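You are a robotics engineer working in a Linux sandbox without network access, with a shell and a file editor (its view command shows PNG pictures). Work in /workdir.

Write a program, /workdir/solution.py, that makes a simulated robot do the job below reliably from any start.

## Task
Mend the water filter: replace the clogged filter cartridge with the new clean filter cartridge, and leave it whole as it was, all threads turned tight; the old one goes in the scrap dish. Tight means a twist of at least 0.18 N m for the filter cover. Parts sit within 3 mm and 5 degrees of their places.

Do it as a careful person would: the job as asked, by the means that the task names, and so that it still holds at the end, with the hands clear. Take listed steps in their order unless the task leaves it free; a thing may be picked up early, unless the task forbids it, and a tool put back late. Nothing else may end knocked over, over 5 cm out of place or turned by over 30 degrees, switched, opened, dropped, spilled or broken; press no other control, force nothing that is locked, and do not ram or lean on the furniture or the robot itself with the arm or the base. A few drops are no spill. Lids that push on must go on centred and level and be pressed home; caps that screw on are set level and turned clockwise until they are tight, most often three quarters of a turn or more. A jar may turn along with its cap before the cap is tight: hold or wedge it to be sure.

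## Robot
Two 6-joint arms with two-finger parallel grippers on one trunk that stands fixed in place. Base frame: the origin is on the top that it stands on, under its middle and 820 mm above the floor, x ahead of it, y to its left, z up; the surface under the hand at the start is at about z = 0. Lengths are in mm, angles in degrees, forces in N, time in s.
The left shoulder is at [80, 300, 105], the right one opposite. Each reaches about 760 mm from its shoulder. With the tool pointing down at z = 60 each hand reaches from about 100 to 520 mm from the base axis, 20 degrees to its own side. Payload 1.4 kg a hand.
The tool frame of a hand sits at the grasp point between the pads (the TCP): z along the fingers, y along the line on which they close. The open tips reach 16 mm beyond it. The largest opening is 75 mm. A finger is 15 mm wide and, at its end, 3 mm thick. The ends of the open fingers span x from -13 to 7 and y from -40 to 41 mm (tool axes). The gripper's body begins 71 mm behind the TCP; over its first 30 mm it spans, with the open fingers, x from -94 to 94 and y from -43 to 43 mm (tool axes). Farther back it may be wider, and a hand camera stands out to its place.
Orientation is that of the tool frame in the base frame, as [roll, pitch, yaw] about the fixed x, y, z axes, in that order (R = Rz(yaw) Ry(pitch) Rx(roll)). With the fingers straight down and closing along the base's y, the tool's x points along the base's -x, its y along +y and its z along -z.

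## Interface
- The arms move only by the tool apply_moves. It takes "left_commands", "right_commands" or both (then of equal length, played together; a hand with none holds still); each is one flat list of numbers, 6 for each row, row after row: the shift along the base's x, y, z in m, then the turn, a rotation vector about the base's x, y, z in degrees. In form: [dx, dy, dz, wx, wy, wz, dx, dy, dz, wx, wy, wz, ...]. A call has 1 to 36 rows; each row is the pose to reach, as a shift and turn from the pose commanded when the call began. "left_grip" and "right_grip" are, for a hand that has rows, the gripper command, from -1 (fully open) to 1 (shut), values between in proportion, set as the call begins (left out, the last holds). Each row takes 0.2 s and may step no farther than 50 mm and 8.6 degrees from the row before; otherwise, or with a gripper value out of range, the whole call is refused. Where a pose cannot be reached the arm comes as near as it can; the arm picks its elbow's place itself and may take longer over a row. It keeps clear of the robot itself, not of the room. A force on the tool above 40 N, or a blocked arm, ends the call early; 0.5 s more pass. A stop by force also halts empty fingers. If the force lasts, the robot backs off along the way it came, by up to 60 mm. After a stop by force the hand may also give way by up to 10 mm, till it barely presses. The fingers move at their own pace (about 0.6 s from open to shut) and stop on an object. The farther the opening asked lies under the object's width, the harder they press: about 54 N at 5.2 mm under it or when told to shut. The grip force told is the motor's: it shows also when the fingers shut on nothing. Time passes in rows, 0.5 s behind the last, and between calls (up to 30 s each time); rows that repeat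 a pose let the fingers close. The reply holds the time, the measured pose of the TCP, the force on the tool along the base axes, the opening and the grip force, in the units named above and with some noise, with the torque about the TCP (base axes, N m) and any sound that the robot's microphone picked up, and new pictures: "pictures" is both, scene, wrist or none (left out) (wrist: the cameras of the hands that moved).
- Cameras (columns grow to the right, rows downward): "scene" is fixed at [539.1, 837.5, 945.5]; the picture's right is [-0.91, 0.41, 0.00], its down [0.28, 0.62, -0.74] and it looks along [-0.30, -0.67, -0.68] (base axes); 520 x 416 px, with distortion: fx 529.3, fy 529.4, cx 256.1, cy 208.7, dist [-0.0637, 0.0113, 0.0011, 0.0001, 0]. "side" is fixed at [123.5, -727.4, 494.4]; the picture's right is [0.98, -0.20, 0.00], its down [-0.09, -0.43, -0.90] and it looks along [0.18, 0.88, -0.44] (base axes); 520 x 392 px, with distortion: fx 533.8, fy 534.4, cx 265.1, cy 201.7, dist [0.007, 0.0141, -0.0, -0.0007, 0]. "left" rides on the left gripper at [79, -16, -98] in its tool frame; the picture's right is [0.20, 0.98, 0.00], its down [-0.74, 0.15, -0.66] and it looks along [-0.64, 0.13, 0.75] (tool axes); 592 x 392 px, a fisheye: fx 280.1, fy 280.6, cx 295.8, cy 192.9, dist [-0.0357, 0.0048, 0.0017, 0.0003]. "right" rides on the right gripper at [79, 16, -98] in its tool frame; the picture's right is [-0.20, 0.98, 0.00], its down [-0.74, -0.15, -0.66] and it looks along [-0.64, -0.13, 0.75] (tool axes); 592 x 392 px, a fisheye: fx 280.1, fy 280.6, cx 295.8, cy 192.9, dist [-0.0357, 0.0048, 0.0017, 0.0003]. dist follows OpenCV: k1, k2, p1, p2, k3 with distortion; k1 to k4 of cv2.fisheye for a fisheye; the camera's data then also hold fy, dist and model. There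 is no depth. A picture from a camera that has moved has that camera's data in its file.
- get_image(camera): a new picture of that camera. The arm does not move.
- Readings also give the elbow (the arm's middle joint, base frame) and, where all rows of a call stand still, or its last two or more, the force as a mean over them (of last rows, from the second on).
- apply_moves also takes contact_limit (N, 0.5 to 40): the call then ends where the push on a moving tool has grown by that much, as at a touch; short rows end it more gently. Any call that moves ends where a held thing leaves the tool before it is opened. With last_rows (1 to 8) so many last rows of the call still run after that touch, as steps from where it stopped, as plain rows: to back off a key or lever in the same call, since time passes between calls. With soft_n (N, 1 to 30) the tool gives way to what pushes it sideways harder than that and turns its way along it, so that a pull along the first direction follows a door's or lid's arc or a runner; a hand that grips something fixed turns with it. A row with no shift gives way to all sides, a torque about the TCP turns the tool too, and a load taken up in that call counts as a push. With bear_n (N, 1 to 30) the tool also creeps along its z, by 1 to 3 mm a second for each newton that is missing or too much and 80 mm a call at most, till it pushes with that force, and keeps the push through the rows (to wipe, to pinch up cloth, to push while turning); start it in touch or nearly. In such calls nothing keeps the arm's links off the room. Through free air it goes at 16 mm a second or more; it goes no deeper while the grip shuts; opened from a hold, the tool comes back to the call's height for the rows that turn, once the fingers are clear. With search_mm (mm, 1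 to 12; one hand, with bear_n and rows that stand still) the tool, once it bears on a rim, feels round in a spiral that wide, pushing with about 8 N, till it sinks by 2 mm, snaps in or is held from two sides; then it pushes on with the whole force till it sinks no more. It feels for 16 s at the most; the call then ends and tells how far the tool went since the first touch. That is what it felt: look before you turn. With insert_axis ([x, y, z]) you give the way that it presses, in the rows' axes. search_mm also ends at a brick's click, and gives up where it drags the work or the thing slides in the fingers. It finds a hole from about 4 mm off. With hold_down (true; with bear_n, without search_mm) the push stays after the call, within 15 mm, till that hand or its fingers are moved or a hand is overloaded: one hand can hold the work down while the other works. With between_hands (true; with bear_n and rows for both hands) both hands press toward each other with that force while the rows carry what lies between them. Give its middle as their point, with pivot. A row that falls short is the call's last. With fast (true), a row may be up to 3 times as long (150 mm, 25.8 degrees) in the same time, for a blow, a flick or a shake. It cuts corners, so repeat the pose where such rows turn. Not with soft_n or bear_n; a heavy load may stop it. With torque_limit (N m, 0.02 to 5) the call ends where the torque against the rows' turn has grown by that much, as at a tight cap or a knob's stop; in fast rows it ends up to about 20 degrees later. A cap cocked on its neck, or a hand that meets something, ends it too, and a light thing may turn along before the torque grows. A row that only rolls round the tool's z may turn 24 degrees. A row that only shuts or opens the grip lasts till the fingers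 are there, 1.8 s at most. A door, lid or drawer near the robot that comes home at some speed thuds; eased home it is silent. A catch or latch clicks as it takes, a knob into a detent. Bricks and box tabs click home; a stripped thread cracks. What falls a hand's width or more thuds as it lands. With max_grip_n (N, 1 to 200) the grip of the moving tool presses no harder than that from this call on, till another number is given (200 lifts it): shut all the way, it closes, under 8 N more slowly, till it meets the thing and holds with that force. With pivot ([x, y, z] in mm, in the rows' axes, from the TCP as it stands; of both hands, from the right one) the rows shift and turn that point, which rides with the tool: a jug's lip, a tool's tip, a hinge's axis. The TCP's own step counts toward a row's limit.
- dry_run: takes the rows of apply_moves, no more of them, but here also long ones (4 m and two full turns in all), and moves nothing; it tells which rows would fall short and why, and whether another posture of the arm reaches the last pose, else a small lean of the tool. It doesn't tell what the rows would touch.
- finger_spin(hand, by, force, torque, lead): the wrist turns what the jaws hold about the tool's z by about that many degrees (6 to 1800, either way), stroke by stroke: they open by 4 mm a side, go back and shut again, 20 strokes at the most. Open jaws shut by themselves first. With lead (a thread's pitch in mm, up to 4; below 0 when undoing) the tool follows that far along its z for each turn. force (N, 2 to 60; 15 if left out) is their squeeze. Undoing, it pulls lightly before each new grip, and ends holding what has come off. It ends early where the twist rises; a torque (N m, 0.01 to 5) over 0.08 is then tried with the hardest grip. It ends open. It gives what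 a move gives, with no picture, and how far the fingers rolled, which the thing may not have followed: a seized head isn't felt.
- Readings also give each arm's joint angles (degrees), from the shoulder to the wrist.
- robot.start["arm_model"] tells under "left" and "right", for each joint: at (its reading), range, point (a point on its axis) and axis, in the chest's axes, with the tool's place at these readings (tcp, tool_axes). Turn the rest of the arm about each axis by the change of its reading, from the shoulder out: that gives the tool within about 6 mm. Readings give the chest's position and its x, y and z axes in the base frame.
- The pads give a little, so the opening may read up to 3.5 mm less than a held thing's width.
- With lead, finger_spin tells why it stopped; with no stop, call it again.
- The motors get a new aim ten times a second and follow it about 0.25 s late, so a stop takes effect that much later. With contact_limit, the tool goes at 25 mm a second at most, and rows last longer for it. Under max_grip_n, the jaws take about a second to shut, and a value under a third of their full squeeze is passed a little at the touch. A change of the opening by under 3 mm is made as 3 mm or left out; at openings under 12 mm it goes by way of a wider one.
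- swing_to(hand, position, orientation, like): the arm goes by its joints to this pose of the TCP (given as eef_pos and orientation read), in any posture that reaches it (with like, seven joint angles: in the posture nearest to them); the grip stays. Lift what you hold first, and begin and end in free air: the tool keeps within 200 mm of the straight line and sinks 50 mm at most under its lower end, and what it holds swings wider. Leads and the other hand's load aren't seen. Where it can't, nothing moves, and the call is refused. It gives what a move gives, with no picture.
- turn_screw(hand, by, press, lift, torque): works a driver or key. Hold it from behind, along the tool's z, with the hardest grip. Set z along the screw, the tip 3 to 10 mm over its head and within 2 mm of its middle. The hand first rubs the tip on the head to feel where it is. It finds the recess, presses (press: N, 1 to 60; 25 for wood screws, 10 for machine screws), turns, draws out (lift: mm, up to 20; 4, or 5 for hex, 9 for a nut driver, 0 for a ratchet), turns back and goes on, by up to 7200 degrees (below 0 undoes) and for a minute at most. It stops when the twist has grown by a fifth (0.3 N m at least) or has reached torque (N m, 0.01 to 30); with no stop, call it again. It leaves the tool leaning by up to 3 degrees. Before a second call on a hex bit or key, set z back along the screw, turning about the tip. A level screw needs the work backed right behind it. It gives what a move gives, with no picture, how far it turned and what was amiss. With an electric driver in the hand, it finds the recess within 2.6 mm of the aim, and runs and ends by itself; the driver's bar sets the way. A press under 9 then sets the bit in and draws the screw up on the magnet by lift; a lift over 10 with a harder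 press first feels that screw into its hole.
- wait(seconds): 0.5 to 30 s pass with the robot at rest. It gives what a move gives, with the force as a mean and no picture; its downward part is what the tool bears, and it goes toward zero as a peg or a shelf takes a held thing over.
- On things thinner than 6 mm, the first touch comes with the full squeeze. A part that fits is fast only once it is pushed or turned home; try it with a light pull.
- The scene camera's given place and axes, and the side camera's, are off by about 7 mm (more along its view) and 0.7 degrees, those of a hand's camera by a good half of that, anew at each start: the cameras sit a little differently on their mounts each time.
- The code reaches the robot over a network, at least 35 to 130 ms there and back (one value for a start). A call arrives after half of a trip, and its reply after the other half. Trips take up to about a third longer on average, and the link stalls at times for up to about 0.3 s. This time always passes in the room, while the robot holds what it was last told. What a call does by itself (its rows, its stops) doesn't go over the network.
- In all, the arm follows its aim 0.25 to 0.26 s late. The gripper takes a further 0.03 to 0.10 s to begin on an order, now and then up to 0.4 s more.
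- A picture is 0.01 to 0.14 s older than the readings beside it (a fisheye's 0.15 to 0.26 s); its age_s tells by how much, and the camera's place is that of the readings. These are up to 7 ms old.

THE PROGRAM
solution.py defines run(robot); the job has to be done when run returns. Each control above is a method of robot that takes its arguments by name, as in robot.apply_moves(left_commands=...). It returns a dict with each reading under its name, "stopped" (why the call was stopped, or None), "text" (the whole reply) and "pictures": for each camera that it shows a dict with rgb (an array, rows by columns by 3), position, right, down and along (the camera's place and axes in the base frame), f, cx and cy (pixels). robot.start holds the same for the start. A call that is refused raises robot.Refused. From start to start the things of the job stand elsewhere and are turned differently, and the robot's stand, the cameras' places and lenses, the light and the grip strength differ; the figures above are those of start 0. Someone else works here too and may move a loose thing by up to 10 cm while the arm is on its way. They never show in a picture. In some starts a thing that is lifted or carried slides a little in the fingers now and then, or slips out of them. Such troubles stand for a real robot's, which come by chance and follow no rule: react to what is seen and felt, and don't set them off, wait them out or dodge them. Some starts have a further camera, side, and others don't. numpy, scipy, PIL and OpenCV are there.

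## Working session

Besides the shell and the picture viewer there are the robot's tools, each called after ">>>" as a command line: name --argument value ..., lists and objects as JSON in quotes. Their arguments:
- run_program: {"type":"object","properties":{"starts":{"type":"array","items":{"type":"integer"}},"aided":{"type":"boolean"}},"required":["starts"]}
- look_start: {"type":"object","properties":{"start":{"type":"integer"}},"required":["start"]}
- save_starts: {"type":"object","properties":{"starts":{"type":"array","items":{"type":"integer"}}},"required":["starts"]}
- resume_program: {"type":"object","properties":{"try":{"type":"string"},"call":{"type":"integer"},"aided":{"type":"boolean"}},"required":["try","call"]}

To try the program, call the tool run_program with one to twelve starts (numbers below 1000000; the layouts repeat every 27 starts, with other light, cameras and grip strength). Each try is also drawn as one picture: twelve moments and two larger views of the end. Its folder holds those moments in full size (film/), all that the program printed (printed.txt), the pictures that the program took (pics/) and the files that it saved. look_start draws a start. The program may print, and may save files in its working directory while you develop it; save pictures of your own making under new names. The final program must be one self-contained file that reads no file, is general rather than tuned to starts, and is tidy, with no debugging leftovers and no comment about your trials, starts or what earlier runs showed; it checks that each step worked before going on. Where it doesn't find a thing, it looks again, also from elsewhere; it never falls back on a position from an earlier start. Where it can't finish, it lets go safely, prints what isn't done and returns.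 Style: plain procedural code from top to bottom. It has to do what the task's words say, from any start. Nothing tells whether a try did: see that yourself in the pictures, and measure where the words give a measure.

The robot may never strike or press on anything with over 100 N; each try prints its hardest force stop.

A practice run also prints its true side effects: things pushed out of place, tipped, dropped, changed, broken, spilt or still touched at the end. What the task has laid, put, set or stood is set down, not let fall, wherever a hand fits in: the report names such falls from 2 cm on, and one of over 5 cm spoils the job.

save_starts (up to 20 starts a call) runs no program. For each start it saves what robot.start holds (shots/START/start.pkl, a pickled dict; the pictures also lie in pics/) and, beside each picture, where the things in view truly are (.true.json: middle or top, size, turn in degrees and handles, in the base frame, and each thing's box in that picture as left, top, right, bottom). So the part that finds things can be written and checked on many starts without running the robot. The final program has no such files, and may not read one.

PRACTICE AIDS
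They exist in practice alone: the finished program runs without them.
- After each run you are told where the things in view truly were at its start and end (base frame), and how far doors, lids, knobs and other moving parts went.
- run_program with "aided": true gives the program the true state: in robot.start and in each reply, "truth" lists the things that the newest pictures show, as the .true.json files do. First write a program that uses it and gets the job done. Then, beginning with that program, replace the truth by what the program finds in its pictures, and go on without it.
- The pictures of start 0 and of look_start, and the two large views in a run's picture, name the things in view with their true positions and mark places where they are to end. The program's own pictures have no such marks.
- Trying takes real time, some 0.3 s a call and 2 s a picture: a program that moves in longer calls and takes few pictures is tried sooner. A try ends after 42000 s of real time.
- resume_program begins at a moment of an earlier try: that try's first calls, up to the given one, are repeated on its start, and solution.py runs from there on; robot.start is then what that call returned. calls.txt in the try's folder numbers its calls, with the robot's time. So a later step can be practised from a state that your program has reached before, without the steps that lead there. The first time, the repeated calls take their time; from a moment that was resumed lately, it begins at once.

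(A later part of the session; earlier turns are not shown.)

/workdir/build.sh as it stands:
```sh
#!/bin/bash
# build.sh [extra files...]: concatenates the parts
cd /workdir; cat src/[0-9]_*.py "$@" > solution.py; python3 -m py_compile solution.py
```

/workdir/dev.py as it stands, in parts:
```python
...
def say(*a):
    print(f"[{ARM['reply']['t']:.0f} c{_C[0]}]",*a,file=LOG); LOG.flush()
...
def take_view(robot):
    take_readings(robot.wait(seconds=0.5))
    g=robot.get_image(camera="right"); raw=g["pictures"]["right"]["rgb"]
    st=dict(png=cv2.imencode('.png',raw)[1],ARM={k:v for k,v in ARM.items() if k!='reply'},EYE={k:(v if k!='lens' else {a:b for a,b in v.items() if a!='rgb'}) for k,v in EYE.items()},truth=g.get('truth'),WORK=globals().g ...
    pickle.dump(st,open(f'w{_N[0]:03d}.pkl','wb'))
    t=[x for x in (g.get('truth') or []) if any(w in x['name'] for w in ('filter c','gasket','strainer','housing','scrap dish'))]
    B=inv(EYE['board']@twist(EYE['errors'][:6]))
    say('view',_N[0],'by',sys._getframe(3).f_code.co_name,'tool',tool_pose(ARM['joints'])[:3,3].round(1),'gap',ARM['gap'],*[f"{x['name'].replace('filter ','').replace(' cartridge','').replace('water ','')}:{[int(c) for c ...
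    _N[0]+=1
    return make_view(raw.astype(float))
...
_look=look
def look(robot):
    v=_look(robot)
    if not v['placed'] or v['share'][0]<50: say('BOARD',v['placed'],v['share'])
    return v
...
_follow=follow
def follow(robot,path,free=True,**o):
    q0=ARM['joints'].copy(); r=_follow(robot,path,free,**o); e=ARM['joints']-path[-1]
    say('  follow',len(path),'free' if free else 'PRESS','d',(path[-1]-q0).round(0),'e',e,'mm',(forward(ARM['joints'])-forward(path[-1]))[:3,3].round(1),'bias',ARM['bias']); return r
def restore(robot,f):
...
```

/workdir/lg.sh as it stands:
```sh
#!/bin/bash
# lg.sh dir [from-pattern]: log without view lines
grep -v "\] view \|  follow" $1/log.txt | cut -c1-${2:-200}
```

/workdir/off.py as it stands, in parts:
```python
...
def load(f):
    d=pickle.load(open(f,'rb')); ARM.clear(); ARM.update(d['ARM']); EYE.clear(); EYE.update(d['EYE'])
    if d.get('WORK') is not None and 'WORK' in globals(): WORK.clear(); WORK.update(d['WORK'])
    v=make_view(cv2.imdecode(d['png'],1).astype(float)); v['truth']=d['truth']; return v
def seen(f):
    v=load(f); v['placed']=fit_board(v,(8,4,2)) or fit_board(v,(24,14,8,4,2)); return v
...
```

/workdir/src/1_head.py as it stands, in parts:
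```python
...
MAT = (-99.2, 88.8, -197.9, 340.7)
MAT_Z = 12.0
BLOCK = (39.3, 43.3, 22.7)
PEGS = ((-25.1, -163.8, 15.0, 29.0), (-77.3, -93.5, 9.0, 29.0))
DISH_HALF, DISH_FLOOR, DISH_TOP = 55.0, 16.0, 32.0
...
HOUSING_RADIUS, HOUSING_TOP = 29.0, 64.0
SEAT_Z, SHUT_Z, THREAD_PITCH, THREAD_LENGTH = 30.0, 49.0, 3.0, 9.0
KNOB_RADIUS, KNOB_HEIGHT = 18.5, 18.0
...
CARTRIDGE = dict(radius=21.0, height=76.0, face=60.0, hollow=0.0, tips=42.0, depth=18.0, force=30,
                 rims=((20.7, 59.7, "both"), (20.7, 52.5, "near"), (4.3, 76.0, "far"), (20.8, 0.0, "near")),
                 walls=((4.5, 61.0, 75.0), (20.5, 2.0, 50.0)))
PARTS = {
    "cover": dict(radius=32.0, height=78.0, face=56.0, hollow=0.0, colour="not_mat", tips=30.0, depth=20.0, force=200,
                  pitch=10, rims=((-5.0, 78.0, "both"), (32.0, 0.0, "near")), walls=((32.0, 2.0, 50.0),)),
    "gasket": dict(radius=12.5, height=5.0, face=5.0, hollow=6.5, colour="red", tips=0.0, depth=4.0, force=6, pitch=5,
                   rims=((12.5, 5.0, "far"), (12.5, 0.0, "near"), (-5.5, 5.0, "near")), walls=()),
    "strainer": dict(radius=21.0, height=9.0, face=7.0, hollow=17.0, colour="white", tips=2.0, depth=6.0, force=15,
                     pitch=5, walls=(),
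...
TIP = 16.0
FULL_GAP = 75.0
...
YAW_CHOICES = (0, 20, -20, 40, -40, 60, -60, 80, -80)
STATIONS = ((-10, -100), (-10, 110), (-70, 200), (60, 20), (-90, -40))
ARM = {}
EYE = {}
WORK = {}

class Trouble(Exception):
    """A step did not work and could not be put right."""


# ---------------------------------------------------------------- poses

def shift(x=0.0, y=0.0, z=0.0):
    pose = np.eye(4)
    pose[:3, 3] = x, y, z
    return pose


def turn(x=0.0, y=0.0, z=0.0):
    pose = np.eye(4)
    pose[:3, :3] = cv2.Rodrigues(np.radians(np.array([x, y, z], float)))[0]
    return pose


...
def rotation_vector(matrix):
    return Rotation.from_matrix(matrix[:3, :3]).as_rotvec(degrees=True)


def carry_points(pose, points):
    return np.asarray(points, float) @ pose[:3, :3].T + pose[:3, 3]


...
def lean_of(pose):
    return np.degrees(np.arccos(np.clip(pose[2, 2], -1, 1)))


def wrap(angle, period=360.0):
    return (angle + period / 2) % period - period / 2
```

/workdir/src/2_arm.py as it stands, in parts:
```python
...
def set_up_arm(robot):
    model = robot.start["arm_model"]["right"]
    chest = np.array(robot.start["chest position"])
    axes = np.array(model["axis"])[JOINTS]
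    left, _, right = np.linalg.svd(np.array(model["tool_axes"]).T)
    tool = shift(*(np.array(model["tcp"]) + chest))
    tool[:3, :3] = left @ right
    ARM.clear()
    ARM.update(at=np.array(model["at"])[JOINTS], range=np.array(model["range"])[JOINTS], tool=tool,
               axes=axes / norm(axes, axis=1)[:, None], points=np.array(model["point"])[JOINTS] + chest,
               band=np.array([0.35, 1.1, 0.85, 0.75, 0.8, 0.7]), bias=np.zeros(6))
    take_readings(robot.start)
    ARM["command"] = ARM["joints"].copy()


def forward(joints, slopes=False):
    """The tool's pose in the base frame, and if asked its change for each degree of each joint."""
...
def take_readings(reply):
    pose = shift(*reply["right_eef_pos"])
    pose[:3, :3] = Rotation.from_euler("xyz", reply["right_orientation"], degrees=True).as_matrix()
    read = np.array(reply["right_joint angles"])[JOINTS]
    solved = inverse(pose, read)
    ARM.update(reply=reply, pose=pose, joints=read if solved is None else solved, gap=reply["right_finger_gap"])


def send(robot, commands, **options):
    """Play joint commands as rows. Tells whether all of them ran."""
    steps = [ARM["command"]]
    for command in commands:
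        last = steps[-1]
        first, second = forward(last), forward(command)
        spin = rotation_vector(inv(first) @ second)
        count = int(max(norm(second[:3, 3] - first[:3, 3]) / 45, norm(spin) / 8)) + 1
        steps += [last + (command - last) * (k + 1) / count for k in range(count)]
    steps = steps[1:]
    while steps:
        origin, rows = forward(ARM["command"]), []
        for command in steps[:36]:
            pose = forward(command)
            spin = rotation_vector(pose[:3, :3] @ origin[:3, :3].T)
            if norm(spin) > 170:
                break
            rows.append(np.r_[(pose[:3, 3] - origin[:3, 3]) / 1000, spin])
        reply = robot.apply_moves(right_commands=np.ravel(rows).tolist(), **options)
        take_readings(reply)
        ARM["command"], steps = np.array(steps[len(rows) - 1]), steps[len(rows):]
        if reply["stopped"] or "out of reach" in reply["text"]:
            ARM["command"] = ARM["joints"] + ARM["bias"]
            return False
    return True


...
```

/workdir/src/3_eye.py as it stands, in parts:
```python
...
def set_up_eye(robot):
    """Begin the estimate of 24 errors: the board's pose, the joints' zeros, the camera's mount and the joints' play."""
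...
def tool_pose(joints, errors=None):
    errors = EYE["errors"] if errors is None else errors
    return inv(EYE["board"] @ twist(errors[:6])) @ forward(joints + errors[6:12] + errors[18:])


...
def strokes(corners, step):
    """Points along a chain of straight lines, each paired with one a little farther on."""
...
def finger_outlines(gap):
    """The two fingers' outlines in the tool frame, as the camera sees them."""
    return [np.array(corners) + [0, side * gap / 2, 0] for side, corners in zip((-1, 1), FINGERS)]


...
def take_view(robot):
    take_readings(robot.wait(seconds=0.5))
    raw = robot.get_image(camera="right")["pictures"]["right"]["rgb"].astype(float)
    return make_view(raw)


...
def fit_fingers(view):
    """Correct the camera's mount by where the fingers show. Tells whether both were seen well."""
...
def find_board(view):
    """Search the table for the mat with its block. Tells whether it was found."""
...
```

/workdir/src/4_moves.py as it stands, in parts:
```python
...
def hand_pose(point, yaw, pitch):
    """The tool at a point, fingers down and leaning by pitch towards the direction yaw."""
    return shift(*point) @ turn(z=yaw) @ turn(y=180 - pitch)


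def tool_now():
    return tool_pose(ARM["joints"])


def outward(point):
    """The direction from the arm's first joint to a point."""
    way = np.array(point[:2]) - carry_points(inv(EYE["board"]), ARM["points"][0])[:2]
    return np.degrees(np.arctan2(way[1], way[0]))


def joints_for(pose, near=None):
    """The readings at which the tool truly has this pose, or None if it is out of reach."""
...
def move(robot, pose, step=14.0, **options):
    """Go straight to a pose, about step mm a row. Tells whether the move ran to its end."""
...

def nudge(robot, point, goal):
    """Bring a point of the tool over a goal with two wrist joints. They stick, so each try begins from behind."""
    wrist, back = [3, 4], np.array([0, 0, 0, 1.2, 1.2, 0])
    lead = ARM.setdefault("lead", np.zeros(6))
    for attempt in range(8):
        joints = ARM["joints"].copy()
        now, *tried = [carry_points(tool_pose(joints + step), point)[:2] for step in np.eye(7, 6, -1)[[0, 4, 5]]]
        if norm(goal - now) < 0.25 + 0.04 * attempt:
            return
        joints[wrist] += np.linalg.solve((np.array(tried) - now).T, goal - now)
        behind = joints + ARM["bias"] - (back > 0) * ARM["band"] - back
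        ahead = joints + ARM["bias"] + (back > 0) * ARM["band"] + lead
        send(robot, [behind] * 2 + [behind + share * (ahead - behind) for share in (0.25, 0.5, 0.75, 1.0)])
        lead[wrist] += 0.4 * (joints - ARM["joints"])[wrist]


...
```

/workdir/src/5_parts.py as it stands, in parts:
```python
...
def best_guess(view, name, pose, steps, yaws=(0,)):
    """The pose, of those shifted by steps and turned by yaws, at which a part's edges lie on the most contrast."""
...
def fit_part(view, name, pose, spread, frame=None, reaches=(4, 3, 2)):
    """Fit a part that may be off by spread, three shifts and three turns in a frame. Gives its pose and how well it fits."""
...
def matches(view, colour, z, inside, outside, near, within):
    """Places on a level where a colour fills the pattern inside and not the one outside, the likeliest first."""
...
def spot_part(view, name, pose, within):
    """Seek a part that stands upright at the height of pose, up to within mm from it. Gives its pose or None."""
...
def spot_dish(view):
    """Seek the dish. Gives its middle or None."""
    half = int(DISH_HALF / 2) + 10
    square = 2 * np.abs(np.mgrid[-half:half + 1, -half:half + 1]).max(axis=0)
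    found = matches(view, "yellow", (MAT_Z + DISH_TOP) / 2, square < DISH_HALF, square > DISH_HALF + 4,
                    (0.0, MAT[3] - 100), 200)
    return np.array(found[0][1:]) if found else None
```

```bash
cd /workdir
python3 - <<'EOF'
import re
s=open('src/2_arm.py').read()
s=s.replace('''               band=np.array([0.35, 1.1, 0.85, 0.75, 0.8, 0.7]), bias=np.zeros(6))
''','''               lag=np.array([0.42, 1.1, 0.9, 0.9, 0.8, 0.7]))
    ARM["range"][2, 0] = max(ARM["range"][2, 0], 35.0)
''')
s=s.replace('''            ARM["command"] = ARM["joints"] + ARM["bias"]
''','''            ARM["command"] = ARM["joints"].copy()
''')
i=s.index('def follow(')
s=s[:i]+'''def pause(robot):
    take_readings(robot.wait(seconds=0.5))


def follow(robot, path, free=True, **options):
    """Run the joints through a path, each led by as much as its friction holds it back. In free air, learn that lag."""
    track = np.vstack([ARM["joints"], path])
    travel = np.diff(track, axis=0)
    side = np.clip((travel + np.vstack([travel[1:], travel[-1:]])) / 0.1, -1, 1)
    last_way = track[-1] - track[-4]
    side[-2:] = np.clip(last_way / 0.1, -1, 1)
    shoulder_load = [min(-forward(joints, True)[1][2, 1], 7.7) / 6 for joints in path]
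    side[:, 1] *= shoulder_load
    done = send(robot, path + side * ARM["lag"], **options)
    pause(robot)
    if done and free:
        ARM["lag"] += 0.12 * (np.abs(last_way) > 0.3) * side[-1] * np.clip(track[-1] - ARM["joints"], -0.6, 0.6)
    return done


def eased(count):
    """Shares of a way for so many rows, with a gentle beginning and end."""
    share = np.arange(1, count + 1) / count
    return share - 0.6 * np.sin(2 * np.pi * share) / (2 * np.pi)


def set_gap(robot, gap, force=200):
    """Move the fingers, with the joints slack in the middle of their friction, and wait till they stand."""
    send(robot, [ARM["joints"]] * 3, right_grip=float(np.clip(1 - 2 * gap / FULL_GAP, -1, 1)), max_grip_n=force)
    for _ in range(8):
        before = ARM["gap"]
        pause(robot)
        if abs(ARM["gap"] - before) < 0.3:
            break


'''
open('src/2_arm.py','w').write(s)

s=open('src/3_eye.py').read()
s=s.replace('''    take_readings(robot.wait(seconds=0.5))
    raw = robot''','''    raw = robot''')
open('src/3_eye.py','w').write(s)

s=open('src/4_moves.py').read()
i=s.index('def nudge('); j=s.index('def look(')
s=s[:i]+'''def trim(robot, point, goal, across, up):
    """Bring a point of the tool to a goal, to within across and up, with the shoulder and two joints of the wrist.

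    The joints stick and then jump, so one that is off draws back and comes again. The others stay put."""
    used = np.eye(6)[[1, 3, 4]]
    for attempt in range(12):
        joints = ARM["joints"]
        now = carry_points(tool_pose(joints), point)
        slopes = np.array([carry_points(tool_pose(joints + each), point) - now for each in used])
        angles = np.linalg.solve(slopes.T, goal - now)
        off = np.abs(angles) * norm(slopes, axis=1) > np.array([up, across, across]) * (1 + 0.08 * attempt)
        say("   trim", now - goal, off, ARM["lag"])
        if not off.any():
            break
        aim, back = joints + (off * angles) @ used, 0.6 * off @ used
        follow(robot, aim - np.outer([1, 1, 1, 0.5, 0], back))


def sink(robot, depth, **options):
    """Lower the tool with the shoulder alone, so that the other joints stay put."""
    way = np.eye(6)[1] * depth / (tool_now() - tool_pose(ARM["joints"] + np.eye(6)[1]))[2, 3]
    follow(robot, ARM["joints"] + np.outer(eased(int(abs(depth) / 3) + 3), way), free=False, **options)


'''+s[j:]
open('src/4_moves.py','w').write(s)

s=open('dev.py').read()
s=s.replace('''    take_readings(robot.wait(seconds=0.5))
    g=robot.get_image''','''    g=robot.get_image''').replace(",'bias',ARM['bias'])",",'lag',ARM['lag'])")
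open('dev.py','w').write(s)
EOF
python3 - <<'EOF'
import pickle,numpy as np
d=pickle.load(open('/workdir/shots/0/start.pkl','rb')); print(d['arm_model']['right']['range'])
EOF
cat > t4.py <<'EOF'
from off import *
L=[]
for f in sorted(glob.glob('runs/015_start0/w*.pkl')):
    v=seen(f); o=[]
    for z in (22,27,32):
        half = int(DISH_HALF / 2) + 10
        square = 2 * np.abs(np.mgrid[-half:half + 1, -half:half + 1]).max(axis=0)
        m=matches(v, "yellow", z, square < DISH_HALF, square > DISH_HALF + 4,(0.0, MAT[3] - 100), 200)
        o.append(np.array(m[0]) if m else None)
    if o[0] is not None or o[2] is not None:
        print(f[-8:],v['camera'][:3,3],*o); L.append(f)
EOF
python3 t4.py
```

```text
[[-148.0, 173.0], [-88.0, 118.0], [0.0, 0.0], [2.0, 175.0], [-88.0, 88.0], [2.0, 178.0], [-118.0, 118.0]]
w001.pkl [-147.48  -63.91  254.56] [  0.59 -38.   282.7 ] [  0.59 -42.   274.7 ] [  0.58 -46.   268.7 ]
w002.pkl [ -83.3  -124.74  252.5 ] [  0.65 -40.   288.7 ] [  0.65 -42.   278.7 ] [  0.65 -44.   270.7 ]
w003.pkl [-111.37  -68.04  246.34] [  0.85 -42.   286.7 ] [  0.85 -44.   278.7 ] [  0.84 -46.   270.7 ]
w013.pkl [-79.51 -56.68 240.36] [  0.88 -42.   284.7 ] [  0.88 -42.   276.7 ] [  0.88 -44.   270.7 ]
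w014.pkl [-79.52 -57.42 181.68] [  0.83 -42.   290.7 ] [  0.86 -42.   278.7 ] [  0.86 -44.   268.7 ]
w015.pkl [-75.56  96.48 160.2 ] [  0.53 -38.   280.7 ] [  0.53 -42.   274.7 ] [  0.51 -46.   268.7 ]
w016.pkl [-76.44  95.27 190.99] [  0.61 -40.   280.7 ] [  0.61 -42.   274.7 ] [  0.58 -44.   268.7 ]
w017.pkl [-73.63 -49.81 222.11] [  0.89 -42.   286.7 ] [  0.9 -42.  276.7] [  0.9 -44.  268.7]
w018.pkl [-76.18 -55.53 205.23] [  0.87 -42.   288.7 ] [  0.89 -42.   278.7 ] [  0.89 -44.   268.7 ]
w021.pkl [-74.25 -53.29 220.74] [  0.89 -42.   286.7 ] [  0.91 -42.   276.7 ] [  0.91 -44.   268.7 ]
w022.pkl [-73.69 -53.77 197.69] [  0.86 -42.   288.7 ] [  0.89 -42.   278.7 ] [  0.89 -44.   268.7 ]
w023.pkl [-146.86   99.51  144.31] [  0.63 -34.   280.7 ] [  0.65 -40.   274.7 ] [  0.64 -46.   268.7 ]
w024.pkl [-150.14  100.47  131.78] [  0.62 -32.   280.7 ] [  0.65 -38.   274.7 ] [  0.64 -46.   266.7 ]
w025.pkl [-100.28  -79.74  163.72] [  0.8 -40.  292.7] [  0.85 -42.   280.7 ] [  0.86 -44.   266.7 ]
w026.pkl [-99.2  -79.86 123.09] [  0.64 -36.   314.7 ] [  0.71 -40.   282.7 ] [  0.77 -42.   262.7 ]
w027.pkl [-103.96  145.43  120.39] [  0.43 -38.   278.7 ] [  0.49 -42.   274.7 ] [  0.5 -44.  270.7]
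w029.pkl [-66.4  -44.04 220.45] [  0.5 -42.  282.7] [  0.51 -44.   274.7 ] [  0.51 -44.   266.7 ]
w030.pkl [-12.19  -3.95 221.17] [  0.47 -46.   280.7 ] [  0.48 -44.   274.7 ] [  0.48 -44.   268.7 ]
w033.pkl [-73.5  -52.04 216.35] [  0.46 -44.   282.7 ] [  0.47 -42.   276.7 ] [  0.47 -44.   266.7 ]
w034.pkl [-73.62 -52.61 216.54] [  0.47 -42.   284.7 ] [  0.48 -42.   276.7 ] [  0.48 -44.   266.7 ]
w035.pkl [-69.77 -49.   206.74] [  0.46 -42.   284.7 ] [  0.48 -42.   276.7 ] [  0.48 -44.   268.7 ]
w036.pkl [-69.59 -48.57 224.45] [  0.47 -42.   282.7 ] [  0.48 -42.   276.7 ] [  0.48 -44.   268.7 ]
w037.pkl [-69.64 -48.52 224.43] [  0.47 -42.   282.7 ] [  0.48 -42.   276.7 ] [  0.48 -44.   268.7 ]
w040.pkl [-71.69 -51.53 217.97] [  0.46 -44.   284.7 ] [  0.47 -42.   276.7 ] [  0.47 -44.   268.7 ]
w041.pkl [-73.8  -53.17 218.95] [  0.46 -44.   284.7 ] [  0.48 -44.   276.7 ] [  0.48 -44.   268.7 ]
w042.pkl [-73.56 -54.06 219.36] [  0.46 -42.   284.7 ] [  0.47 -42.   276.7 ] [  0.47 -44.   268.7 ]
w043.pkl [-73.67 -53.96 219.41] [  0.46 -42.   284.7 ] [  0.47 -42.   276.7 ] [  0.47 -44.   268.7 ]
w044.pkl [-71.52 -51.88 213.78] [  0.46 -42.   284.7 ] [  0.48 -42.   276.7 ] [  0.48 -44.   268.7 ]
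```

```bash
cd /workdir && python3 - <<'EOF'
s=open('src/1_head.py').read()
s=s.replace('''class Trouble(Exception):
    """A step did not work and could not be put right."""
''','''class Trouble(Exception):
    """A step did not work and could not be put right."""


class Slipped(Exception):
    """The held part has left the fingers."""
''')
s=s.replace('colour="red", tips=0.0,','colour="red", tips=0.5,').replace('colour="white", tips=2.0,','colour="white", tips=2.5,')
s=s.replace("SEAT_Z, SHUT_Z, THREAD_PITCH, THREAD_LENGTH = 30.0, 49.0, 3.0, 9.0","SEAT_Z, SHUT_Z, FREE_Z, THREAD_PITCH = 30.0, 49.0, 58.0, 3.0")
open('src/1_head.py','w').write(s)
s=open('src/2_arm.py').read()
s=s.replace('''    pause(robot)
    if done and free:''','''    lost = "left the tool" in ARM["reply"]["text"]
    ARM["stop"] = ARM["reply"]["stopped"]
    pause(robot)
    if WORK["held"] and (lost or ARM["gap"] < 2 * PARTS[WORK["held"]]["radius"] - 8):
        raise Slipped
    if done and free:''')
open('src/2_arm.py','w').write(s)
s=open('src/5_parts.py').read()
s=s.replace('''found = matches(view, "yellow", (MAT_Z + DISH_TOP) / 2, square''','''found = matches(view, "yellow", DISH_TOP - 2, square''')
open('src/5_parts.py','w').write(s)
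EOF
cat > src/6_hands.py <<'EOF'
# ---------------------------------------------------------------- planning around the things on the board

def yaw_of(hand):
    return np.degrees(np.arctan2(-hand[0, 1], hand[1, 1]))


def held_pose():
    return tool_now() @ WORK["in hand"]


def standing():
    """All that stands on the board, as rows of x, y, radius and top."""
    things = [(0, 0, HOUSING_RADIUS, HOUSING_TOP), (0, 0, 55, BLOCK[2]), (*WORK["dish"], 70, DISH_TOP), *PEGS]
    for name, pose in WORK["at"].items():
        if name != WORK["held"]:
            things.append((*pose[:2, 3], PARTS[name]["radius"], pose[2, 3] + PARTS[name]["height"]))
    return np.array(things, float)


def room_for(hand, gap):
    """How far the fingers and the gripper's body stay from everything but what is right under the tool."""
    body = strokes([(94, y, -71) for y in (-43, 43)] + [(-94, y, -71) for y in (43, -43)] + [(94, -43, -71)], 10)[0]
    points = carry_points(hand, np.vstack([body] + [strokes(outline, 5)[0] for outline in finger_outlines(gap)]))
    things = standing()
    things = things[norm(things[:, :2] - hand[:2, 3], axis=1) > 30]
    apart = norm(points[:, None, :2] - things[:, :2], axis=2) - things[:, 2]
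    return np.maximum(apart, points[:, None, 2] - things[:, 3]).min()


def best_hand(hands, gap, rise):
    """The first of these poses that the arm reaches, also higher by rise, with room around it. Else the roomiest."""
    best = (-np.inf, None)
    for hand in hands:
        if joints_for(hand) is not None and joints_for(shift(z=rise) @ hand) is not None:
            room = room_for(hand, gap)
            if room > 10:
                return hand
            if room > best[0]:
                best = room, hand
    return best[1]


def opening(name):
    return min(2 * PARTS[name]["radius"] + 14, FULL_GAP)


def grasp_pose(name, pose, yaw, pitch):
    part, lean = PARTS[name], np.radians(pitch)
    height = part["tips"] + part["depth"] / 2 * np.cos(lean) + 7 * np.sin(lean)
    return hand_pose(pose[:3, 3] + [0, 0, height], yaw, pitch) @ shift(z=part["depth"] / 2 - TIP)


def plan_grasp(name):
    pose = WORK["at"][name]
    yaws = outward(pose[:3, 3]) + np.array(YAW_CHOICES)
    hands = (grasp_pose(name, pose, yaw, pitch) for pitch in range(PARTS[name]["pitch"], 55, 6) for yaw in yaws)
    grasp = best_hand(hands, opening(name), 25)
    if grasp is None:
        raise Trouble(f"the {name} is out of reach")
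    return grasp


def plan_release(place, rise=15):
    """The hand's pose that stands the held part upright at a place, or None."""
    hand = shift(*place) @ inv(WORK["in hand"])
    turns = outward(place) + np.array(YAW_CHOICES) - yaw_of(hand)
    return best_hand((shift(*place) @ turn(z=by) @ inv(WORK["in hand"]) for by in turns), opening(WORK["held"]), rise)


def free_spot(wish):
    """A place on the mat for the held part, clear of everything, within reach and near the wished one."""
    part, things = PARTS[WORK["held"]], standing()
    edge = part["radius"] + 15
    spots = np.mgrid[MAT[0] + edge:MAT[1] - edge:6, MAT[2] + edge:MAT[3] - edge:6].reshape(2, -1).T
    needed = things[:, 2] + part["radius"] + 20 + 0.35 * np.maximum(things[:, 3] - MAT_Z, part["height"])
    spare = np.minimum(norm(spots[:, None] - things[:, :2], axis=2) - needed, 0).min(axis=1)
    for spot in spots[np.argsort(0.1 * norm(spots - wish, axis=1) - spare)[:300:3]]:
        if plan_release((*spot, MAT_Z), 25) is not None:
            return np.r_[spot, MAT_Z]
    raise Trouble(f"there is no room for the {WORK['held']}")


def travel(robot, pose):
    """Go to a pose by way of a height that clears everything on the board."""
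    floor = max(standing()[:, 3].max(), MAT_Z + PARTS["cover"]["height"]) + 12
    here = tool_now()
    hang = max(TIP + 2, (here - held_pose())[2, 3] if WORK["held"] else 0)
    if norm((here - pose)[:2, 3]) > 15 or abs(wrap(yaw_of(here) - yaw_of(pose))) > 20:
        for end in (here, pose):
            if end[2, 3] < floor + hang - 3:
                move(robot, shift(z=floor + hang - end[2, 3]) @ end)
    move(robot, pose)


# ---------------------------------------------------------------- handling the parts

def find_part(robot, name):
    """Look for a part where it was last, then all over the mat and from other places."""
    view = look(robot)
    pose = spot_part(view, name, WORK["at"][name], 12)
    if pose is None and name == "old cartridge":
        pose = WORK["at"][name]
    for station in (None, *STATIONS):
        if pose is not None:
            break
        if station is not None:
            travel(robot, hand_pose((*station, 170), outward(station), 12))
            view = look(robot)
        pose = spot_part(view, name, shift(0, 70, MAT_Z), 290)
    if pose is None:
        raise Trouble(f"the {name} is not to be found")
    WORK["at"][name] = pose


def check_hold(view, spread):
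    """See where the held part sits between the fingers."""
    name, hand = WORK["held"], tool_now()
    pose, share = fit_part(view, name, held_pose(), spread, shift(*hand[:3, 3]) @ turn(z=yaw_of(hand)))
    if share > 0.5:
        WORK["in hand"] = inv(hand) @ pose
    return share


def pick_up(robot, name):
    part = PARTS[name]
    hover = shift(z=max(part["height"] - part["tips"] + 8, 22))
    for _ in range(5):
        grasp = plan_grasp(name)
        travel(robot, hover @ grasp)
        set_gap(robot, opening(name))
        expected = WORK["at"][name]
        find_part(robot, name)
        if norm((WORK["at"][name] - expected)[:3, 3]) > 12:
            continue
        grasp = plan_grasp(name)
        if norm((tool_now() - grasp)[:2, 3]) > 2.5:
            move(robot, hover @ grasp)
        move(robot, shift(z=1.5) @ grasp, step=6)
        trim(robot, (0, 0, TIP), carry_points(grasp, (0, 0, TIP)), 1.3, 0.15 * part["depth"])
        set_gap(robot, 0, part["force"])
        if -6 < ARM["gap"] - 2 * part["radius"] < 3:
            seat = inv(tool_now()) @ WORK["at"][name]
            WORK.update({"held": name, "in hand": shift(y=-seat[1, 3]) @ seat})
            check_hold(look(robot), [1.5, 0.7, 0, 0, 0, 3 * (name == "cover")])
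            return
        set_gap(robot, opening(name))
        move(robot, hover @ grasp)
    raise Trouble(f"the {name} could not be gripped")


def let_go(robot, place):
    name = WORK["held"]
    part = PARTS[name]
    WORK["at"][name] = shift(*place) @ turn(z=rotation_vector(held_pose())[2])
    say("release", held_pose()[:3, 3], place, ARM["reply"]["right_contact_force"])
    WORK["held"] = None
    set_gap(robot, opening(name))
    move(robot, shift(z=max(part["height"] - part["tips"] + 8, 22)) @ tool_now(), step=8)
    spot_part(look(robot), name, WORK["at"][name], 12)


def lower_onto(robot, level):
    """Let the held part down till it rests at a level. Tells whether it got there."""
    for _ in range(3):
        sink(robot, held_pose()[2, 3] - level + 4)
        if held_pose()[2, 3] < level + 1.5:
            return True
    return False


def stand_down(robot, place):
    travel(robot, shift(z=25) @ plan_release(place))
    check_hold(look(robot), [1, 0.3, 2, 0, 2, 0])
    move(robot, shift(z=4) @ plan_release(place), step=5)
    lower_onto(robot, place[2])
    let_go(robot, np.r_[held_pose()[:2, 3], place[2]])


def line_up(robot, place):
    """Hold the part so, a little above a place, that the shoulder alone will bring it there."""
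    for attempt in range(6):
        hand = plan_release(place)
        if hand is None:
            raise Trouble(f"the {WORK['held']} cannot be brought to its place")
        above = tool_pose(joints_for(hand) - shoulder_turn(joints_for(hand), 7))
        goal = carry_points(above, WORK["in hand"][:3, 3])
        miss = held_pose()[:3, 3] - goal
        say("miss", miss, lean_of(inv(above) @ tool_now()))
        if norm(miss) > 8 or lean_of(inv(above) @ tool_now()) > 2:
            travel(robot, above)
        elif attempt and norm(miss[:2]) < 0.65 and abs(miss[2]) < 3:
            return
        else:
            trim(robot, WORK["in hand"][:3, 3], goal, 0.3, 2.0)
        check_hold(look(robot), [1, 0.3, 1.5, 0, 1, 0])


def set_into(robot, place, entry):
    """Line the held part up above the height entry, and let it down to its place. Tells whether it got there."""
    for _ in range(3):
        line_up(robot, (*place[:2], entry - 2))
        sink(robot, min(held_pose()[2, 3] - place[2] + 4, 18))
        say("sunk to", held_pose()[:3, 3], ARM["reply"]["right_contact_force"])
        if held_pose()[2, 3] < entry - 3:
            if held_pose()[2, 3] > place[2] + 10:
                move(robot, shift(z=3) @ plan_release(place), step=4, free=False)
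            if held_pose()[2, 3] < place[2] + 1 or lower_onto(robot, place[2]):
                return True
        move(robot, shift(z=entry + 5 - held_pose()[2, 3]) @ tool_now(), step=4, free=False)
    return False


EOF
python3 - <<'EOF'
s=open('/workdir/src/4_moves.py').read()
i=s.index('def sink('); j=s.index('def look(')
s=s[:i]+'''def shoulder_turn(joints, depth):
    """The change of the joints that lowers the tool by depth with the shoulder alone."""
    return np.eye(6)[1] * depth / -forward(joints, True)[1][2, 1]


def sink(robot, depth, **options):
    """Lower the tool with the shoulder alone, so that the other joints stay put."""
    path = ARM["joints"] + np.outer(eased(int(abs(depth) / 3) + 3), shoulder_turn(ARM["joints"], depth))
    follow(robot, path, free=False, **options)


'''+s[j:]
open('/workdir/src/4_moves.py','w').write(s)
EOF
cat > src/7_job.py <<'EOF'
# ---------------------------------------------------------------- the steps of the job

def park_left_arm(robot):
    robot.apply_moves(left_commands=np.outer(eased(12), [-0.09, 0.1, 0.09, 0, -22, 0]).ravel().tolist())


def survey(robot):
    """Find the board, and learn the errors of the arm and the camera from several views of it."""
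    move(robot, shift(z=40) @ tool_now())
    for point, yaw in (((220, -210, 190), 20), ((200, -60, 200), 40), ((250, -300, 200), 60)):
        move(robot, hand_pose(point, yaw, 12))
        if find_board(take_view(robot)):
            break
    else:
        raise Trouble("the filter's board is not to be found")
    calibrated = 0
    for point, yaw in (((-50, -60, 175), 10), ((-50, -30, 175), 80), ((-30, -10, 170), 45)):
        move(robot, hand_pose(point, yaw, 12))
        view = look(robot)
        calibrated += fit_fingers(view)
        dish = spot_dish(view)
        if dish is not None:
            WORK["dish"] = dish
        pose = spot_part(view, "new cartridge", shift(0, 70, MAT_Z), 290)
        if pose is not None:
            WORK["at"]["new cartridge"] = pose
    say('calibrated', calibrated, EYE['errors'][6:18])


def see_cover(robot):
    """Measure the cover on the housing."""
    view = look(robot)
    steps = np.mgrid[-4:4.1:0.7, -4:4.1:0.7, 0:1].reshape(3, -1).T
    guess = best_guess(view, "cover", WORK["at"]["cover"], steps, range(-30, 30, 5))
    return fit_part(view, "cover", guess, [1.5, 1.5, 3, 1, 1, 4])


def turn_cover(robot, by, step=16, **options):
    """Take the cover and turn it by up to so many degrees, following the thread. Gives the angle it went."""
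    cover = WORK["at"]["cover"]
    grasp = grasp_pose("cover", cover, outward((0, 0)) - by / 2, PARTS["cover"]["pitch"])
    set_gap(robot, FULL_GAP)
    move(robot, grasp, step=22)
    fitted, share = see_cover(robot)
    set_gap(robot, 0)
    first = yaw_of(tool_now())
    z = np.clip(cover[2, 3] + THREAD_PITCH * by / 360, SHUT_Z, FREE_Z)
    move(robot, shift(z=z - cover[2, 3] - 2 * (by < 0)) @ turn(z=by) @ grasp, step=step, free=False, **options)
    turned = wrap(yaw_of(tool_now()) - first)
    say('stroke', fitted[:3, 3], rotation_vector(fitted), round(share,2), 'gap', ARM['gap'], 'turned', round(turned,1), ARM['reply']['right_torque'], ARM['reply']['right_contact_force'], tool_now()[:3,3])
    z = np.clip(cover[2, 3] + THREAD_PITCH * turned / 360, SHUT_Z, FREE_Z)
    WORK["at"]["cover"] = shift(z=z) @ turn(z=rotation_vector(fitted)[2] + turned)
    return turned


def run(robot):
    set_up_arm(robot)
    set_up_eye(robot)
    WORK.clear()
    stack = SEAT_Z + CARTRIDGE["face"]
    WORK.update({"held": None, "in hand": np.eye(4), "at": {
        "cover": shift(z=SHUT_Z), "old cartridge": shift(z=SEAT_Z), "strainer": shift(z=stack),
        "gasket": shift(z=stack + 9)}})
    park_left_arm(robot)
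    survey(robot)
    move(robot, shift(z=56) @ grasp_pose("cover", WORK["at"]["cover"], outward((0, 0)) - 80, 10))
    look(robot)
    for _ in range(8):
        turn_cover(robot, 160)
    set_gap(robot, FULL_GAP)
    move(robot, shift(z=56) @ tool_now())
    for name, wish in (("cover", (50, 110)), ("gasket", (-30, -100)), ("strainer", (-60, 90))):
        pick_up(robot, name)
        stand_down(robot, free_spot(wish))
    pick_up(robot, "old cartridge")
    stand_down(robot, (*WORK["dish"] - [5, 15], DISH_FLOOR))
    travel(robot, hand_pose((0, 0, 125), outward((0, 0)), 0))
    housing = fit_part(look(robot), "housing", np.eye(4), [1.5, 1.5, 0, 0, 0, 0])[0]
    pick_up(robot, "new cartridge")
    if set_into(robot, (*housing[:2, 3], SEAT_Z), HOUSING_TOP):
        let_go(robot, (0, 0, SEAT_Z))
        for name, z in (("strainer", stack), ("gasket", stack + 9)):
            stub = spot_part(look(robot), "new cartridge", shift(z=SEAT_Z), 6)
            stub = (housing if stub is None else stub)[:2, 3]
            pick_up(robot, name)
            if not set_into(robot, (*stub, z), SEAT_Z + 76):
                return
            let_go(robot, (*stub, z))
        pick_up(robot, "cover")
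        if set_into(robot, (*housing[:2, 3], FREE_Z), HOUSING_TOP):
            WORK["at"]["cover"] = shift(z=FREE_Z) @ turn(z=rotation_vector(held_pose())[2])
            WORK["held"] = None
            for k in range(10):
                if turn_cover(robot, -160, step=16 if k < 6 else 6, torque_limit=0.25) > -150:
                    break
            set_gap(robot, FULL_GAP)
            say(see_cover(robot)[0][:3, 3])
            move(robot, shift(z=56) @ tool_now())
EOF
./build.sh dev.py
```

```text
(no output)
```

>>> run_program --starts '[0]' --aided true

```text
start 0: the program ran to its end; ended at 822 s after 527 calls; force stops 0; side effects: none; picture: runs/019_start0/film.png
truly, at the start (base frame, mm): clean filter cartridge middle [344.0, -200.0, 50.0], turned -95.0 degrees; filter cover middle [303.0, -89.0, 88.0], turned -95.0 degrees; filter scrap top [284.0, 186.0, 16.0], turned -95.0 degrees; hair dryer switch middle [391.0, 376.0, 48.0], turned to -0.0 degrees (shut 0.0, open 50.0); hair dryer middle [371.0, 344.0, 36.0], turned -95.0 degrees; roller heater switch middle [482.0, 244.0, 28.0], turned to -0.0 degrees (shut 0.0, open 50.0); curling wand cord middle [517.0, -347.0, 49.0]; roller heater lid middle [558.0, 313.0, 102.0], turned to -0.0 degrees (shut 0.0, open 95.0); hot roller middle [404.0, 432.0, 30.0], turned 85.0 degrees; toothbrush charger middle [531.0, -302.0, 17.0], turned -95.0 degrees; rechargeable cell middle [351.0, -418.0, 8.0], turned -75.0 degrees; nail lamp button middle [537.0, -177.0, 109.0], slid to -0.0 (shut 0.0, open 3.0); scrap dish middle [284.0, 186.0, 22.0], turned -95.0 degrees; roller heater middle [559.0, 313.0, 35.0], turned -95.0 degrees; sprung minus contact middle [474.0, -438.0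, 24.0], slid to -0.0 (shut 0.0, open 4.0); battery charger middle [487.0, -439.0, 14.0], turned -95.0 degrees
truly, at the end (base frame, mm): clean filter cartridge middle [304.0, -89.0, 68.0], turned -78.0 degrees; filter cover middle [303.0, -89.0, 88.0], turned 125.0 degrees; clogged filter cartridge middle [275.0, 167.0, 54.0], turned -68.0 degrees; filter scrap top [284.0, 186.0, 16.0], turned -95.0 degrees; water filter housing middle [303.0, -89.0, 38.0], turned -98.0 degrees; water filter work board middle [305.0, -17.0, 15.0], turned -95.0 degrees; hair dryer middle [371.0, 344.0, 36.0], turned -95.0 degrees; hair dryer switch middle [391.0, 376.0, 48.0], turned to -0.0 degrees (shut 0.0, open 50.0); hot roller middle [404.0, 432.0, 30.0], turned 85.0 degrees; nail lamp button middle [537.0, -177.0, 109.0], slid to -0.0 (shut 0.0, open 3.0); wax heat dial middle [442.0, 97.0, 40.0], turned to 0.0 degrees (shut 0.0, open 140.0); nail lamp middle [522.0, -120.0, 53.0], turned -95.0 degrees; cleaner start button middle [485.0, 515.0, 25.0], slid to -0.0 (shut 0.0, open 3.0); roller heater lid middle [558.0, 313.0, 102.0], turned to -0.0 degrees (shut 0.0, open 95.0); scrap dish middle [284.0, 186.0, 22.0], turned -95.0 degrees; roller heater switch middle [482.0, 244.0, 28.0], turned to -0.0 degrees (shut 0.0, open 50.0)
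truly, parts that move: hair dryer switch turns from 0 (shut) to 50 (open) degrees: -0 at the start, -0 to -0 on the way, -0 at the end; roller heater switch turns from 0 (shut) to 50 (open) degrees: -0 at the start, -0 to -0 on the way, -0 at the end; roller heater lid turns from 0 (shut) to 95 (open) degrees: -0 at the start, -0 to -0 on the way, -0 at the end; nail lamp button slides from 0 (shut) to 3 (open) mm: -0 at the start, -0 to -0 on the way, -0 at the end; sprung minus contact slides from 0 (shut) to 4 (open) mm: -0 at the start, -0 to -0 on the way, -0 at the end; curling wand switch turns from 0 (shut) to 50 (open) degrees: -0 at the start, -0 to -0 on the way, -0 at the end; cleaner start button slides from 0 (shut) to 3 (open) mm: -0 at the start, -0 to -0 on the way, -0 at the end; ultrasonic cleaner lid turns from 0 (shut) to 100 (open) degrees: -0 at the start, -0 to -0 on the way, -0 at the end
```

```bash
cd /workdir && ./lg.sh runs/019_start0 190 | grep -v "   trim" | tail -105
```

```text
[0 c1] TXT apply_moves left joints allow a turn about the tool's z of: [100.0, -150.0]
[14 c9] spot_dish -> [-44.  270.7]
[14 c9] spot_part new cartridge -> [  50.3 -109.4   12. ]r[-0. -1.  0.]
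[19 c12] spot_dish -> [-44.  272.7]
[19 c12] spot_part new cartridge -> [  50.1 -108.9   12. ]r[ 0. -0.  0.]
[22 c15] spot_dish -> [-44.  272.7]
[22 c15] spot_part new cartridge -> [  50.4 -108.9   12. ]r[ 0. -1. -0.]
[22 c15] calibrated 3 [-0.43 -0.53  0.3  -0.15 -0.77 -0.83 -0.73 -2.84  1.72  0.21  0.37 -0.3 ]
[44 c27] stroke [-0.16  0.38 49.47] [-0.21 -0.03 -0.4 ] 0.71 gap 62.3 turned 159.9 [0.02, -0.15, -0.09] [-0.6, 1.1, 0.3] [-1.31 -0.77 95.9 ]
[66 c36] stroke [-0.28  0.38 50.77] [ -0.15   0.24 159.91] 0.72 gap 62.6 turned 159.9 [0.03, -0.19, -0.06] [-1.2, 0.2, -1.0] [-1.01 -1.09 96.4 ]
[88 c45] stroke [-0.47  0.29 52.01] [ -0.22  -0.01 -41.46] 0.74 gap 62.8 turned 159.9 [0.08, -0.23, -0.1] [-0.3, -0.5, 1.9] [-0.73 -1.1  97.9 ]
[109 c54] stroke [-0.54  0.62 53.34] [  0.     0.11 116.85] 0.7 gap 63.0 turned 159.3 [-0.08, -0.13, -0.08] [0.4, 0.9, 0.5] [-1.19 -1.05 99.47]
[131 c63] stroke [-0.36  0.38 54.67] [ -0.11  -0.08 -83.33] 0.63 gap 63.0 turned 160.4 [-0.01, -0.13, -0.05] [1.1, 0.6, -0.3] [ -1.33   0.14 101.12]
[153 c72] stroke [-0.44  0.72 56.24] [-0.09  0.11 76.02] 0.65 gap 63.2 turned 159.9 [-0.01, -0.18, -0.06] [-0.3, 0.6, 0.9] [ -1.34  -0.2  102.71]
[175 c81] stroke [-0.34  0.59 57.59] [   0.05   -0.28 -124.73] 0.7 gap 63.2 turned 160.0 [0.09, -0.14, -0.03] [0.3, 1.2, 2.0] [ -1.09  -0.91 103.31]
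[197 c90] stroke [ 0.19 -0.22 58.4 ] [-0.45 -0.   35.36] 0.7 gap 63.5 turned 159.9 [-0.12, -0.08, -0.06] [-0.1, 0.7, -0.8] [ -0.91  -1.64 101.65]
[215 c103] spot_part cover -> [ 0.4 -0.2 58. ]r[ 0. -0. 13.]
[221 c108] check_hold -> 0.48 cover in hand [ 5.7  0.  46.7] world [-0.2 -0.4 57.6]r[ 0. -0. 13.]
[221 c108] pick_up cover -> None
[230 c115] check_hold -> 0.58 cover in hand [ 5.6 -0.2 45.3] world [ 37.2 127.2  31.6]r[-1.  1.  2.]
[239 c119] release [ 39.82 125.57  12.92] [ 39.82 125.57  12.  ] [1.0, -0.6, 2.5]
[245 c124] spot_part cover -> [ 40.4 125.7  12. ]r[ -0.  -0. -18.]
[245 c124] let_go -> None
[254 c131] spot_part gasket -> [ 0.2 -0.5 99. ]r[ 0. -0. -0.]
[265 c141] check_hold -> 0.70 gasket in hand [-0.4  0.  17.9] world [ 1.1 -1.7 99.1]r[ 0. -0. -0.]
[265 c141] pick_up gasket -> None
[275 c148] check_hold -> 0.93 gasket in hand [-0.9 -0.1 18.3] world [-29.7 -99.1  37. ]r[ -0.   0. -51.]
[280 c152] release [ -33.49 -101.05   10.84] [ -33.49 -101.05   12.  ] [-2.0, -1.5, 4.2]
[285 c157] spot_part gasket -> [ -33.8 -100.8   12. ]r[-0.  0.  0.]
[285 c157] let_go -> None
[297 c166] spot_part strainer -> [ 1.  -1.5 90. ]r[ 0. -0. -0.]
[306 c174] check_hold -> 0.84 strainer in hand [-0.7 -0.  20.4] world [ 0.8 -1.4 89.9]r[ 0. -0.  0.]
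[306 c174] pick_up strainer -> None
[315 c181] check_hold -> 0.97 strainer in hand [-0.2  0.  19.7] world [-59.4  87.9  36. ]r[-1.  1. 17.]
[320 c185] release [-59.06  87.88  11.91] [-59.06  87.88  12.  ] [-1.4, -2.5, 2.2]
[325 c190] spot_part strainer -> [-58.8  88.2  12. ]r[-0.  0. -0.]
[325 c190] let_go -> None
[336 c199] spot_part old cartridge -> [ 0.1 -0.9 30. ]r[ 0. -0. -0.]
[354 c213] check_hold -> 0.54 old cartridge in hand [29.1  0.1 52.4] world [-0.5 -0.2 29.8]r[ 0. -0. -0.]
[354 c213] pick_up old cartridge -> None
[365 c220] BOARD True (np.int64(45), 83)
[365 c220] check_hold -> 0.65 old cartridge in hand [27.2 -0.2 54.1] world [-50.  252.1  27. ]r[-1.  1. 24.]
[370 c224] release [-51.41 253.59  14.43] [-51.41 253.59  16.  ] [-1.5, -1.6, 0.9]
[375 c229] BOARD True (np.int64(48), 99)
[375 c229] spot_part old cartridge -> None
[375 c229] let_go -> None
[392 c241] spot_part new cartridge -> [  50.  -108.6   12. ]r[ 0. -1.  0.]
[404 c251] check_hold -> 0.87 new cartridge in hand [ 5.1  0.  58.6] world [  50.3 -108.8   12.1]r[ 0. -1. -0.]
[404 c251] pick_up new cartridge -> None
[404 c251] miss [  49.28 -109.22  -56.93] 2.1536178630677676
[413 c258] check_hold -> 0.74 new cartridge in hand [ 4.8 -0.1 58.9] world [-0.9 -0.1 65.6]r[ 0. -0. 22.]
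[413 c258] miss [-1.93 -0.53 -3.41] 0.8835286467945779
[424 c267] check_hold -> 0.77 new cartridge in hand [ 4.9 -0.1 59. ] world [ 0.4  0.5 67.9]r[ 1. -1. 22.]
[424 c267] miss [-0.6   0.05 -1.16] 0.29901163649273216
[427 c269] sunk to [-0.9  -0.44 50.06] [-0.5, -0.7, 0.6]
[432 c273] release [-0.55 -0.52 30.23] (0, 0, 30.0) [-2.2, -1.2, 1.6]
[437 c278] spot_part new cartridge -> [-0.8 -0.8 30. ]r[ 0. -0. -0.]
[437 c278] let_go -> None
[437 c279] spot_part new cartridge -> [-0.7 -0.6 30. ]r[ 0. -0. -0.]
[448 c288] spot_part strainer -> [-58.8  88.2  12. ]r[-0.  0. -0.]
[465 c302] check_hold -> 0.96 strainer in hand [ 0.7 -0.  19.1] world [-58.6  88.2  11.9]r[-0.  0.  0.]
[465 c302] pick_up strainer -> None
[465 c302] miss [-57.82  88.74 -99.15] 2.238486507979095
[474 c309] check_hold -> 0.94 strainer in hand [ 1.   0.  18.8] world [ -2.1  -0.6 110.3]r[  1.  -0. -16.]
[474 c309] miss [-1.39 -0.05 -0.74] 0.6007129452859408
[506 c334] check_hold -> 0.94 strainer in hand [ 1.   0.  18.8] world [ -0.8  -1.2 110.4]r[  0.  -1. -16.]
[506 c334] miss [-0.08 -0.67 -0.65] 0.6599110023167666
[525 c349] check_hold -> 0.94 strainer in hand [ 1.   0.  18.8] world [ -0.9  -0.6 110.3]r[  1.  -1. -16.]
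[525 c349] miss [-0.14 -0.04 -0.77] 0.4811449405701646
[528 c351] sunk to [-1.5  -0.56 92.18] [-1.3, -1.2, 0.0]
[531 c353] release [-1.69 -0.9  90.18] (np.float64(-0.6648024911393473), np.float64(-0.5848435979653295), 90.0) [-2.7, -1.7, 3.6]
[536 c358] spot_part strainer -> [-0.6 -0.5 90. ]r[ 0. -0. -0.]
[536 c358] let_go -> None
[536 c359] spot_part new cartridge -> None
[547 c368] spot_part gasket -> [ -33.8 -101.1   12. ]r[-0.  0.  0.]
[560 c379] check_hold -> 0.69 gasket in hand [-0.6 -0.3 17.6] world [ -33.3 -102.5   12. ]r[-0.  0. -0.]
[560 c379] pick_up gasket -> None
[560 c379] miss [ -33.61 -102.2   -99.12] 3.4906730676485087
[569 c386] check_hold -> 0.65 gasket in hand [-1.1 -0.2 18.6] world [ -0.5  -1.5 111.1]r[ 0.  0. 31.]
[569 c386] miss [-0.82 -1.25  0.02] 1.2621121286520773
[590 c403] check_hold -> 0.78 gasket in hand [-1.4 -0.2 19.1] world [  0.4   0.1 110.6]r[ 0.  0. 31.]
[590 c403] miss [ 0.05  0.36 -0.5 ] 1.2152399088778882
[594 c405] sunk to [ 0.87 -0.36 97.85] [-2.6, -0.8, 2.1]
[594 c405] release [ 0.87 -0.36 97.85] (np.float64(0.4234544214159721), np.float64(-0.2762783351571512), 99.0) [-2.6, -0.8, 2.1]
[598 c410] spot_part gasket -> [ 0.  -0.5 99. ]r[ 0. -0. -0.]
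[598 c410] let_go -> None
[607 c417] spot_part cover -> [ 39.9 125.9  12. ]r[  0.   0. -17.]
[619 c426] check_hold -> 0.62 cover in hand [ 6.9  0.4 45.1] world [ 39.7 125.8  12.1]r[  0.   0. -18.]
[619 c426] pick_up cover -> None
[619 c426] miss [ 38.69 125.32 -56.96] 2.229153516404007
[628 c433] check_hold -> 0.72 cover in hand [ 6.3  0.2 45.1] world [-2.2 -1.1 66.4]r[ 1. -1. -6.]
[628 c433] miss [-3.2  -1.5  -2.62] 0.11842218902136493
[658 c456] check_hold -> 0.71 cover in hand [ 6.3  0.2 45. ] world [ 0.5  0.2 67.8]r[ 2. -1. -6.]
[658 c456] miss [-0.51 -0.24 -1.23] 0.808528367052459
[661 c458] sunk to [-0.24 -0.41 58.45] [-1.6, -2.2, 3.5]
[679 c467] stroke [ 0.48  0.08 58.34] [ 0.24  0.56 -5.75] 0.72 gap 63.0 turned -159.5 [0.01, 0.15, 0.04] [2.5, 1.9, 2.6] [  0.81   0.43 102.08]
[701 c476] stroke [ 0.38  0.35 56.94] [  -0.9     0.77 -164.7 ] 0.65 gap 63.0 turned -159.2 [-0.04, 0.11, 0.05] [2.4, 2.9, 2.4] [  1.09  -0.24 100.82]
[724 c485] stroke [ 0.49  0.36 55.64] [ 0.63  0.49 36.34] 0.72 gap 62.8 turned -159.7 [0.01, 0.13, 0.05] [2.2, 1.9, 1.4] [ 0.52  0.69 99.45]
[745 c494] stroke [ 0.52  0.24 54.38] [  -0.46    0.8  -123.16] 0.73 gap 62.6 turned -159.3 [0.03, 0.13, 0.07] [3.3, 2.4, 2.6] [ 0.75 -0.12 97.93]
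[766 c503] stroke [ 0.54  0.05 52.91] [ 0.62  0.27 78.22] 0.65 gap 62.3 turned -160.0 [0.18, 0.06, 0.05] [1.5, 1.7, 3.2] [ 0.89  1.15 96.66]
[788 c512] stroke [ 0.55  0.12 51.64] [ -0.18   0.86 -82.  ] 0.71 gap 62.6 turned -159.6 [0.03, 0.11, 0.08] [3.1, 1.0, 1.5] [ 0.62  0.54 94.84]
[809 c521] TXT apply_moves stopped in row 29 (right hand): the torque grew by the amount asked; the commanded pose is now the measured one
[809 c521] STOPPED stopped in row 29 (right hand): the torque grew by the amount asked; the commanded pose is now the measured one
[817 c522] stroke [ 0.57  0.29 50.29] [  0.83   0.03 119.05] 0.75 gap 62.8 turned -140.0 [0.03, 0.12, 0.06] [0.8, 0.1, 0.0] [ 0.58  0.62 93.27]
[819 c525] [-0.13  0.09 49.7 ]
```

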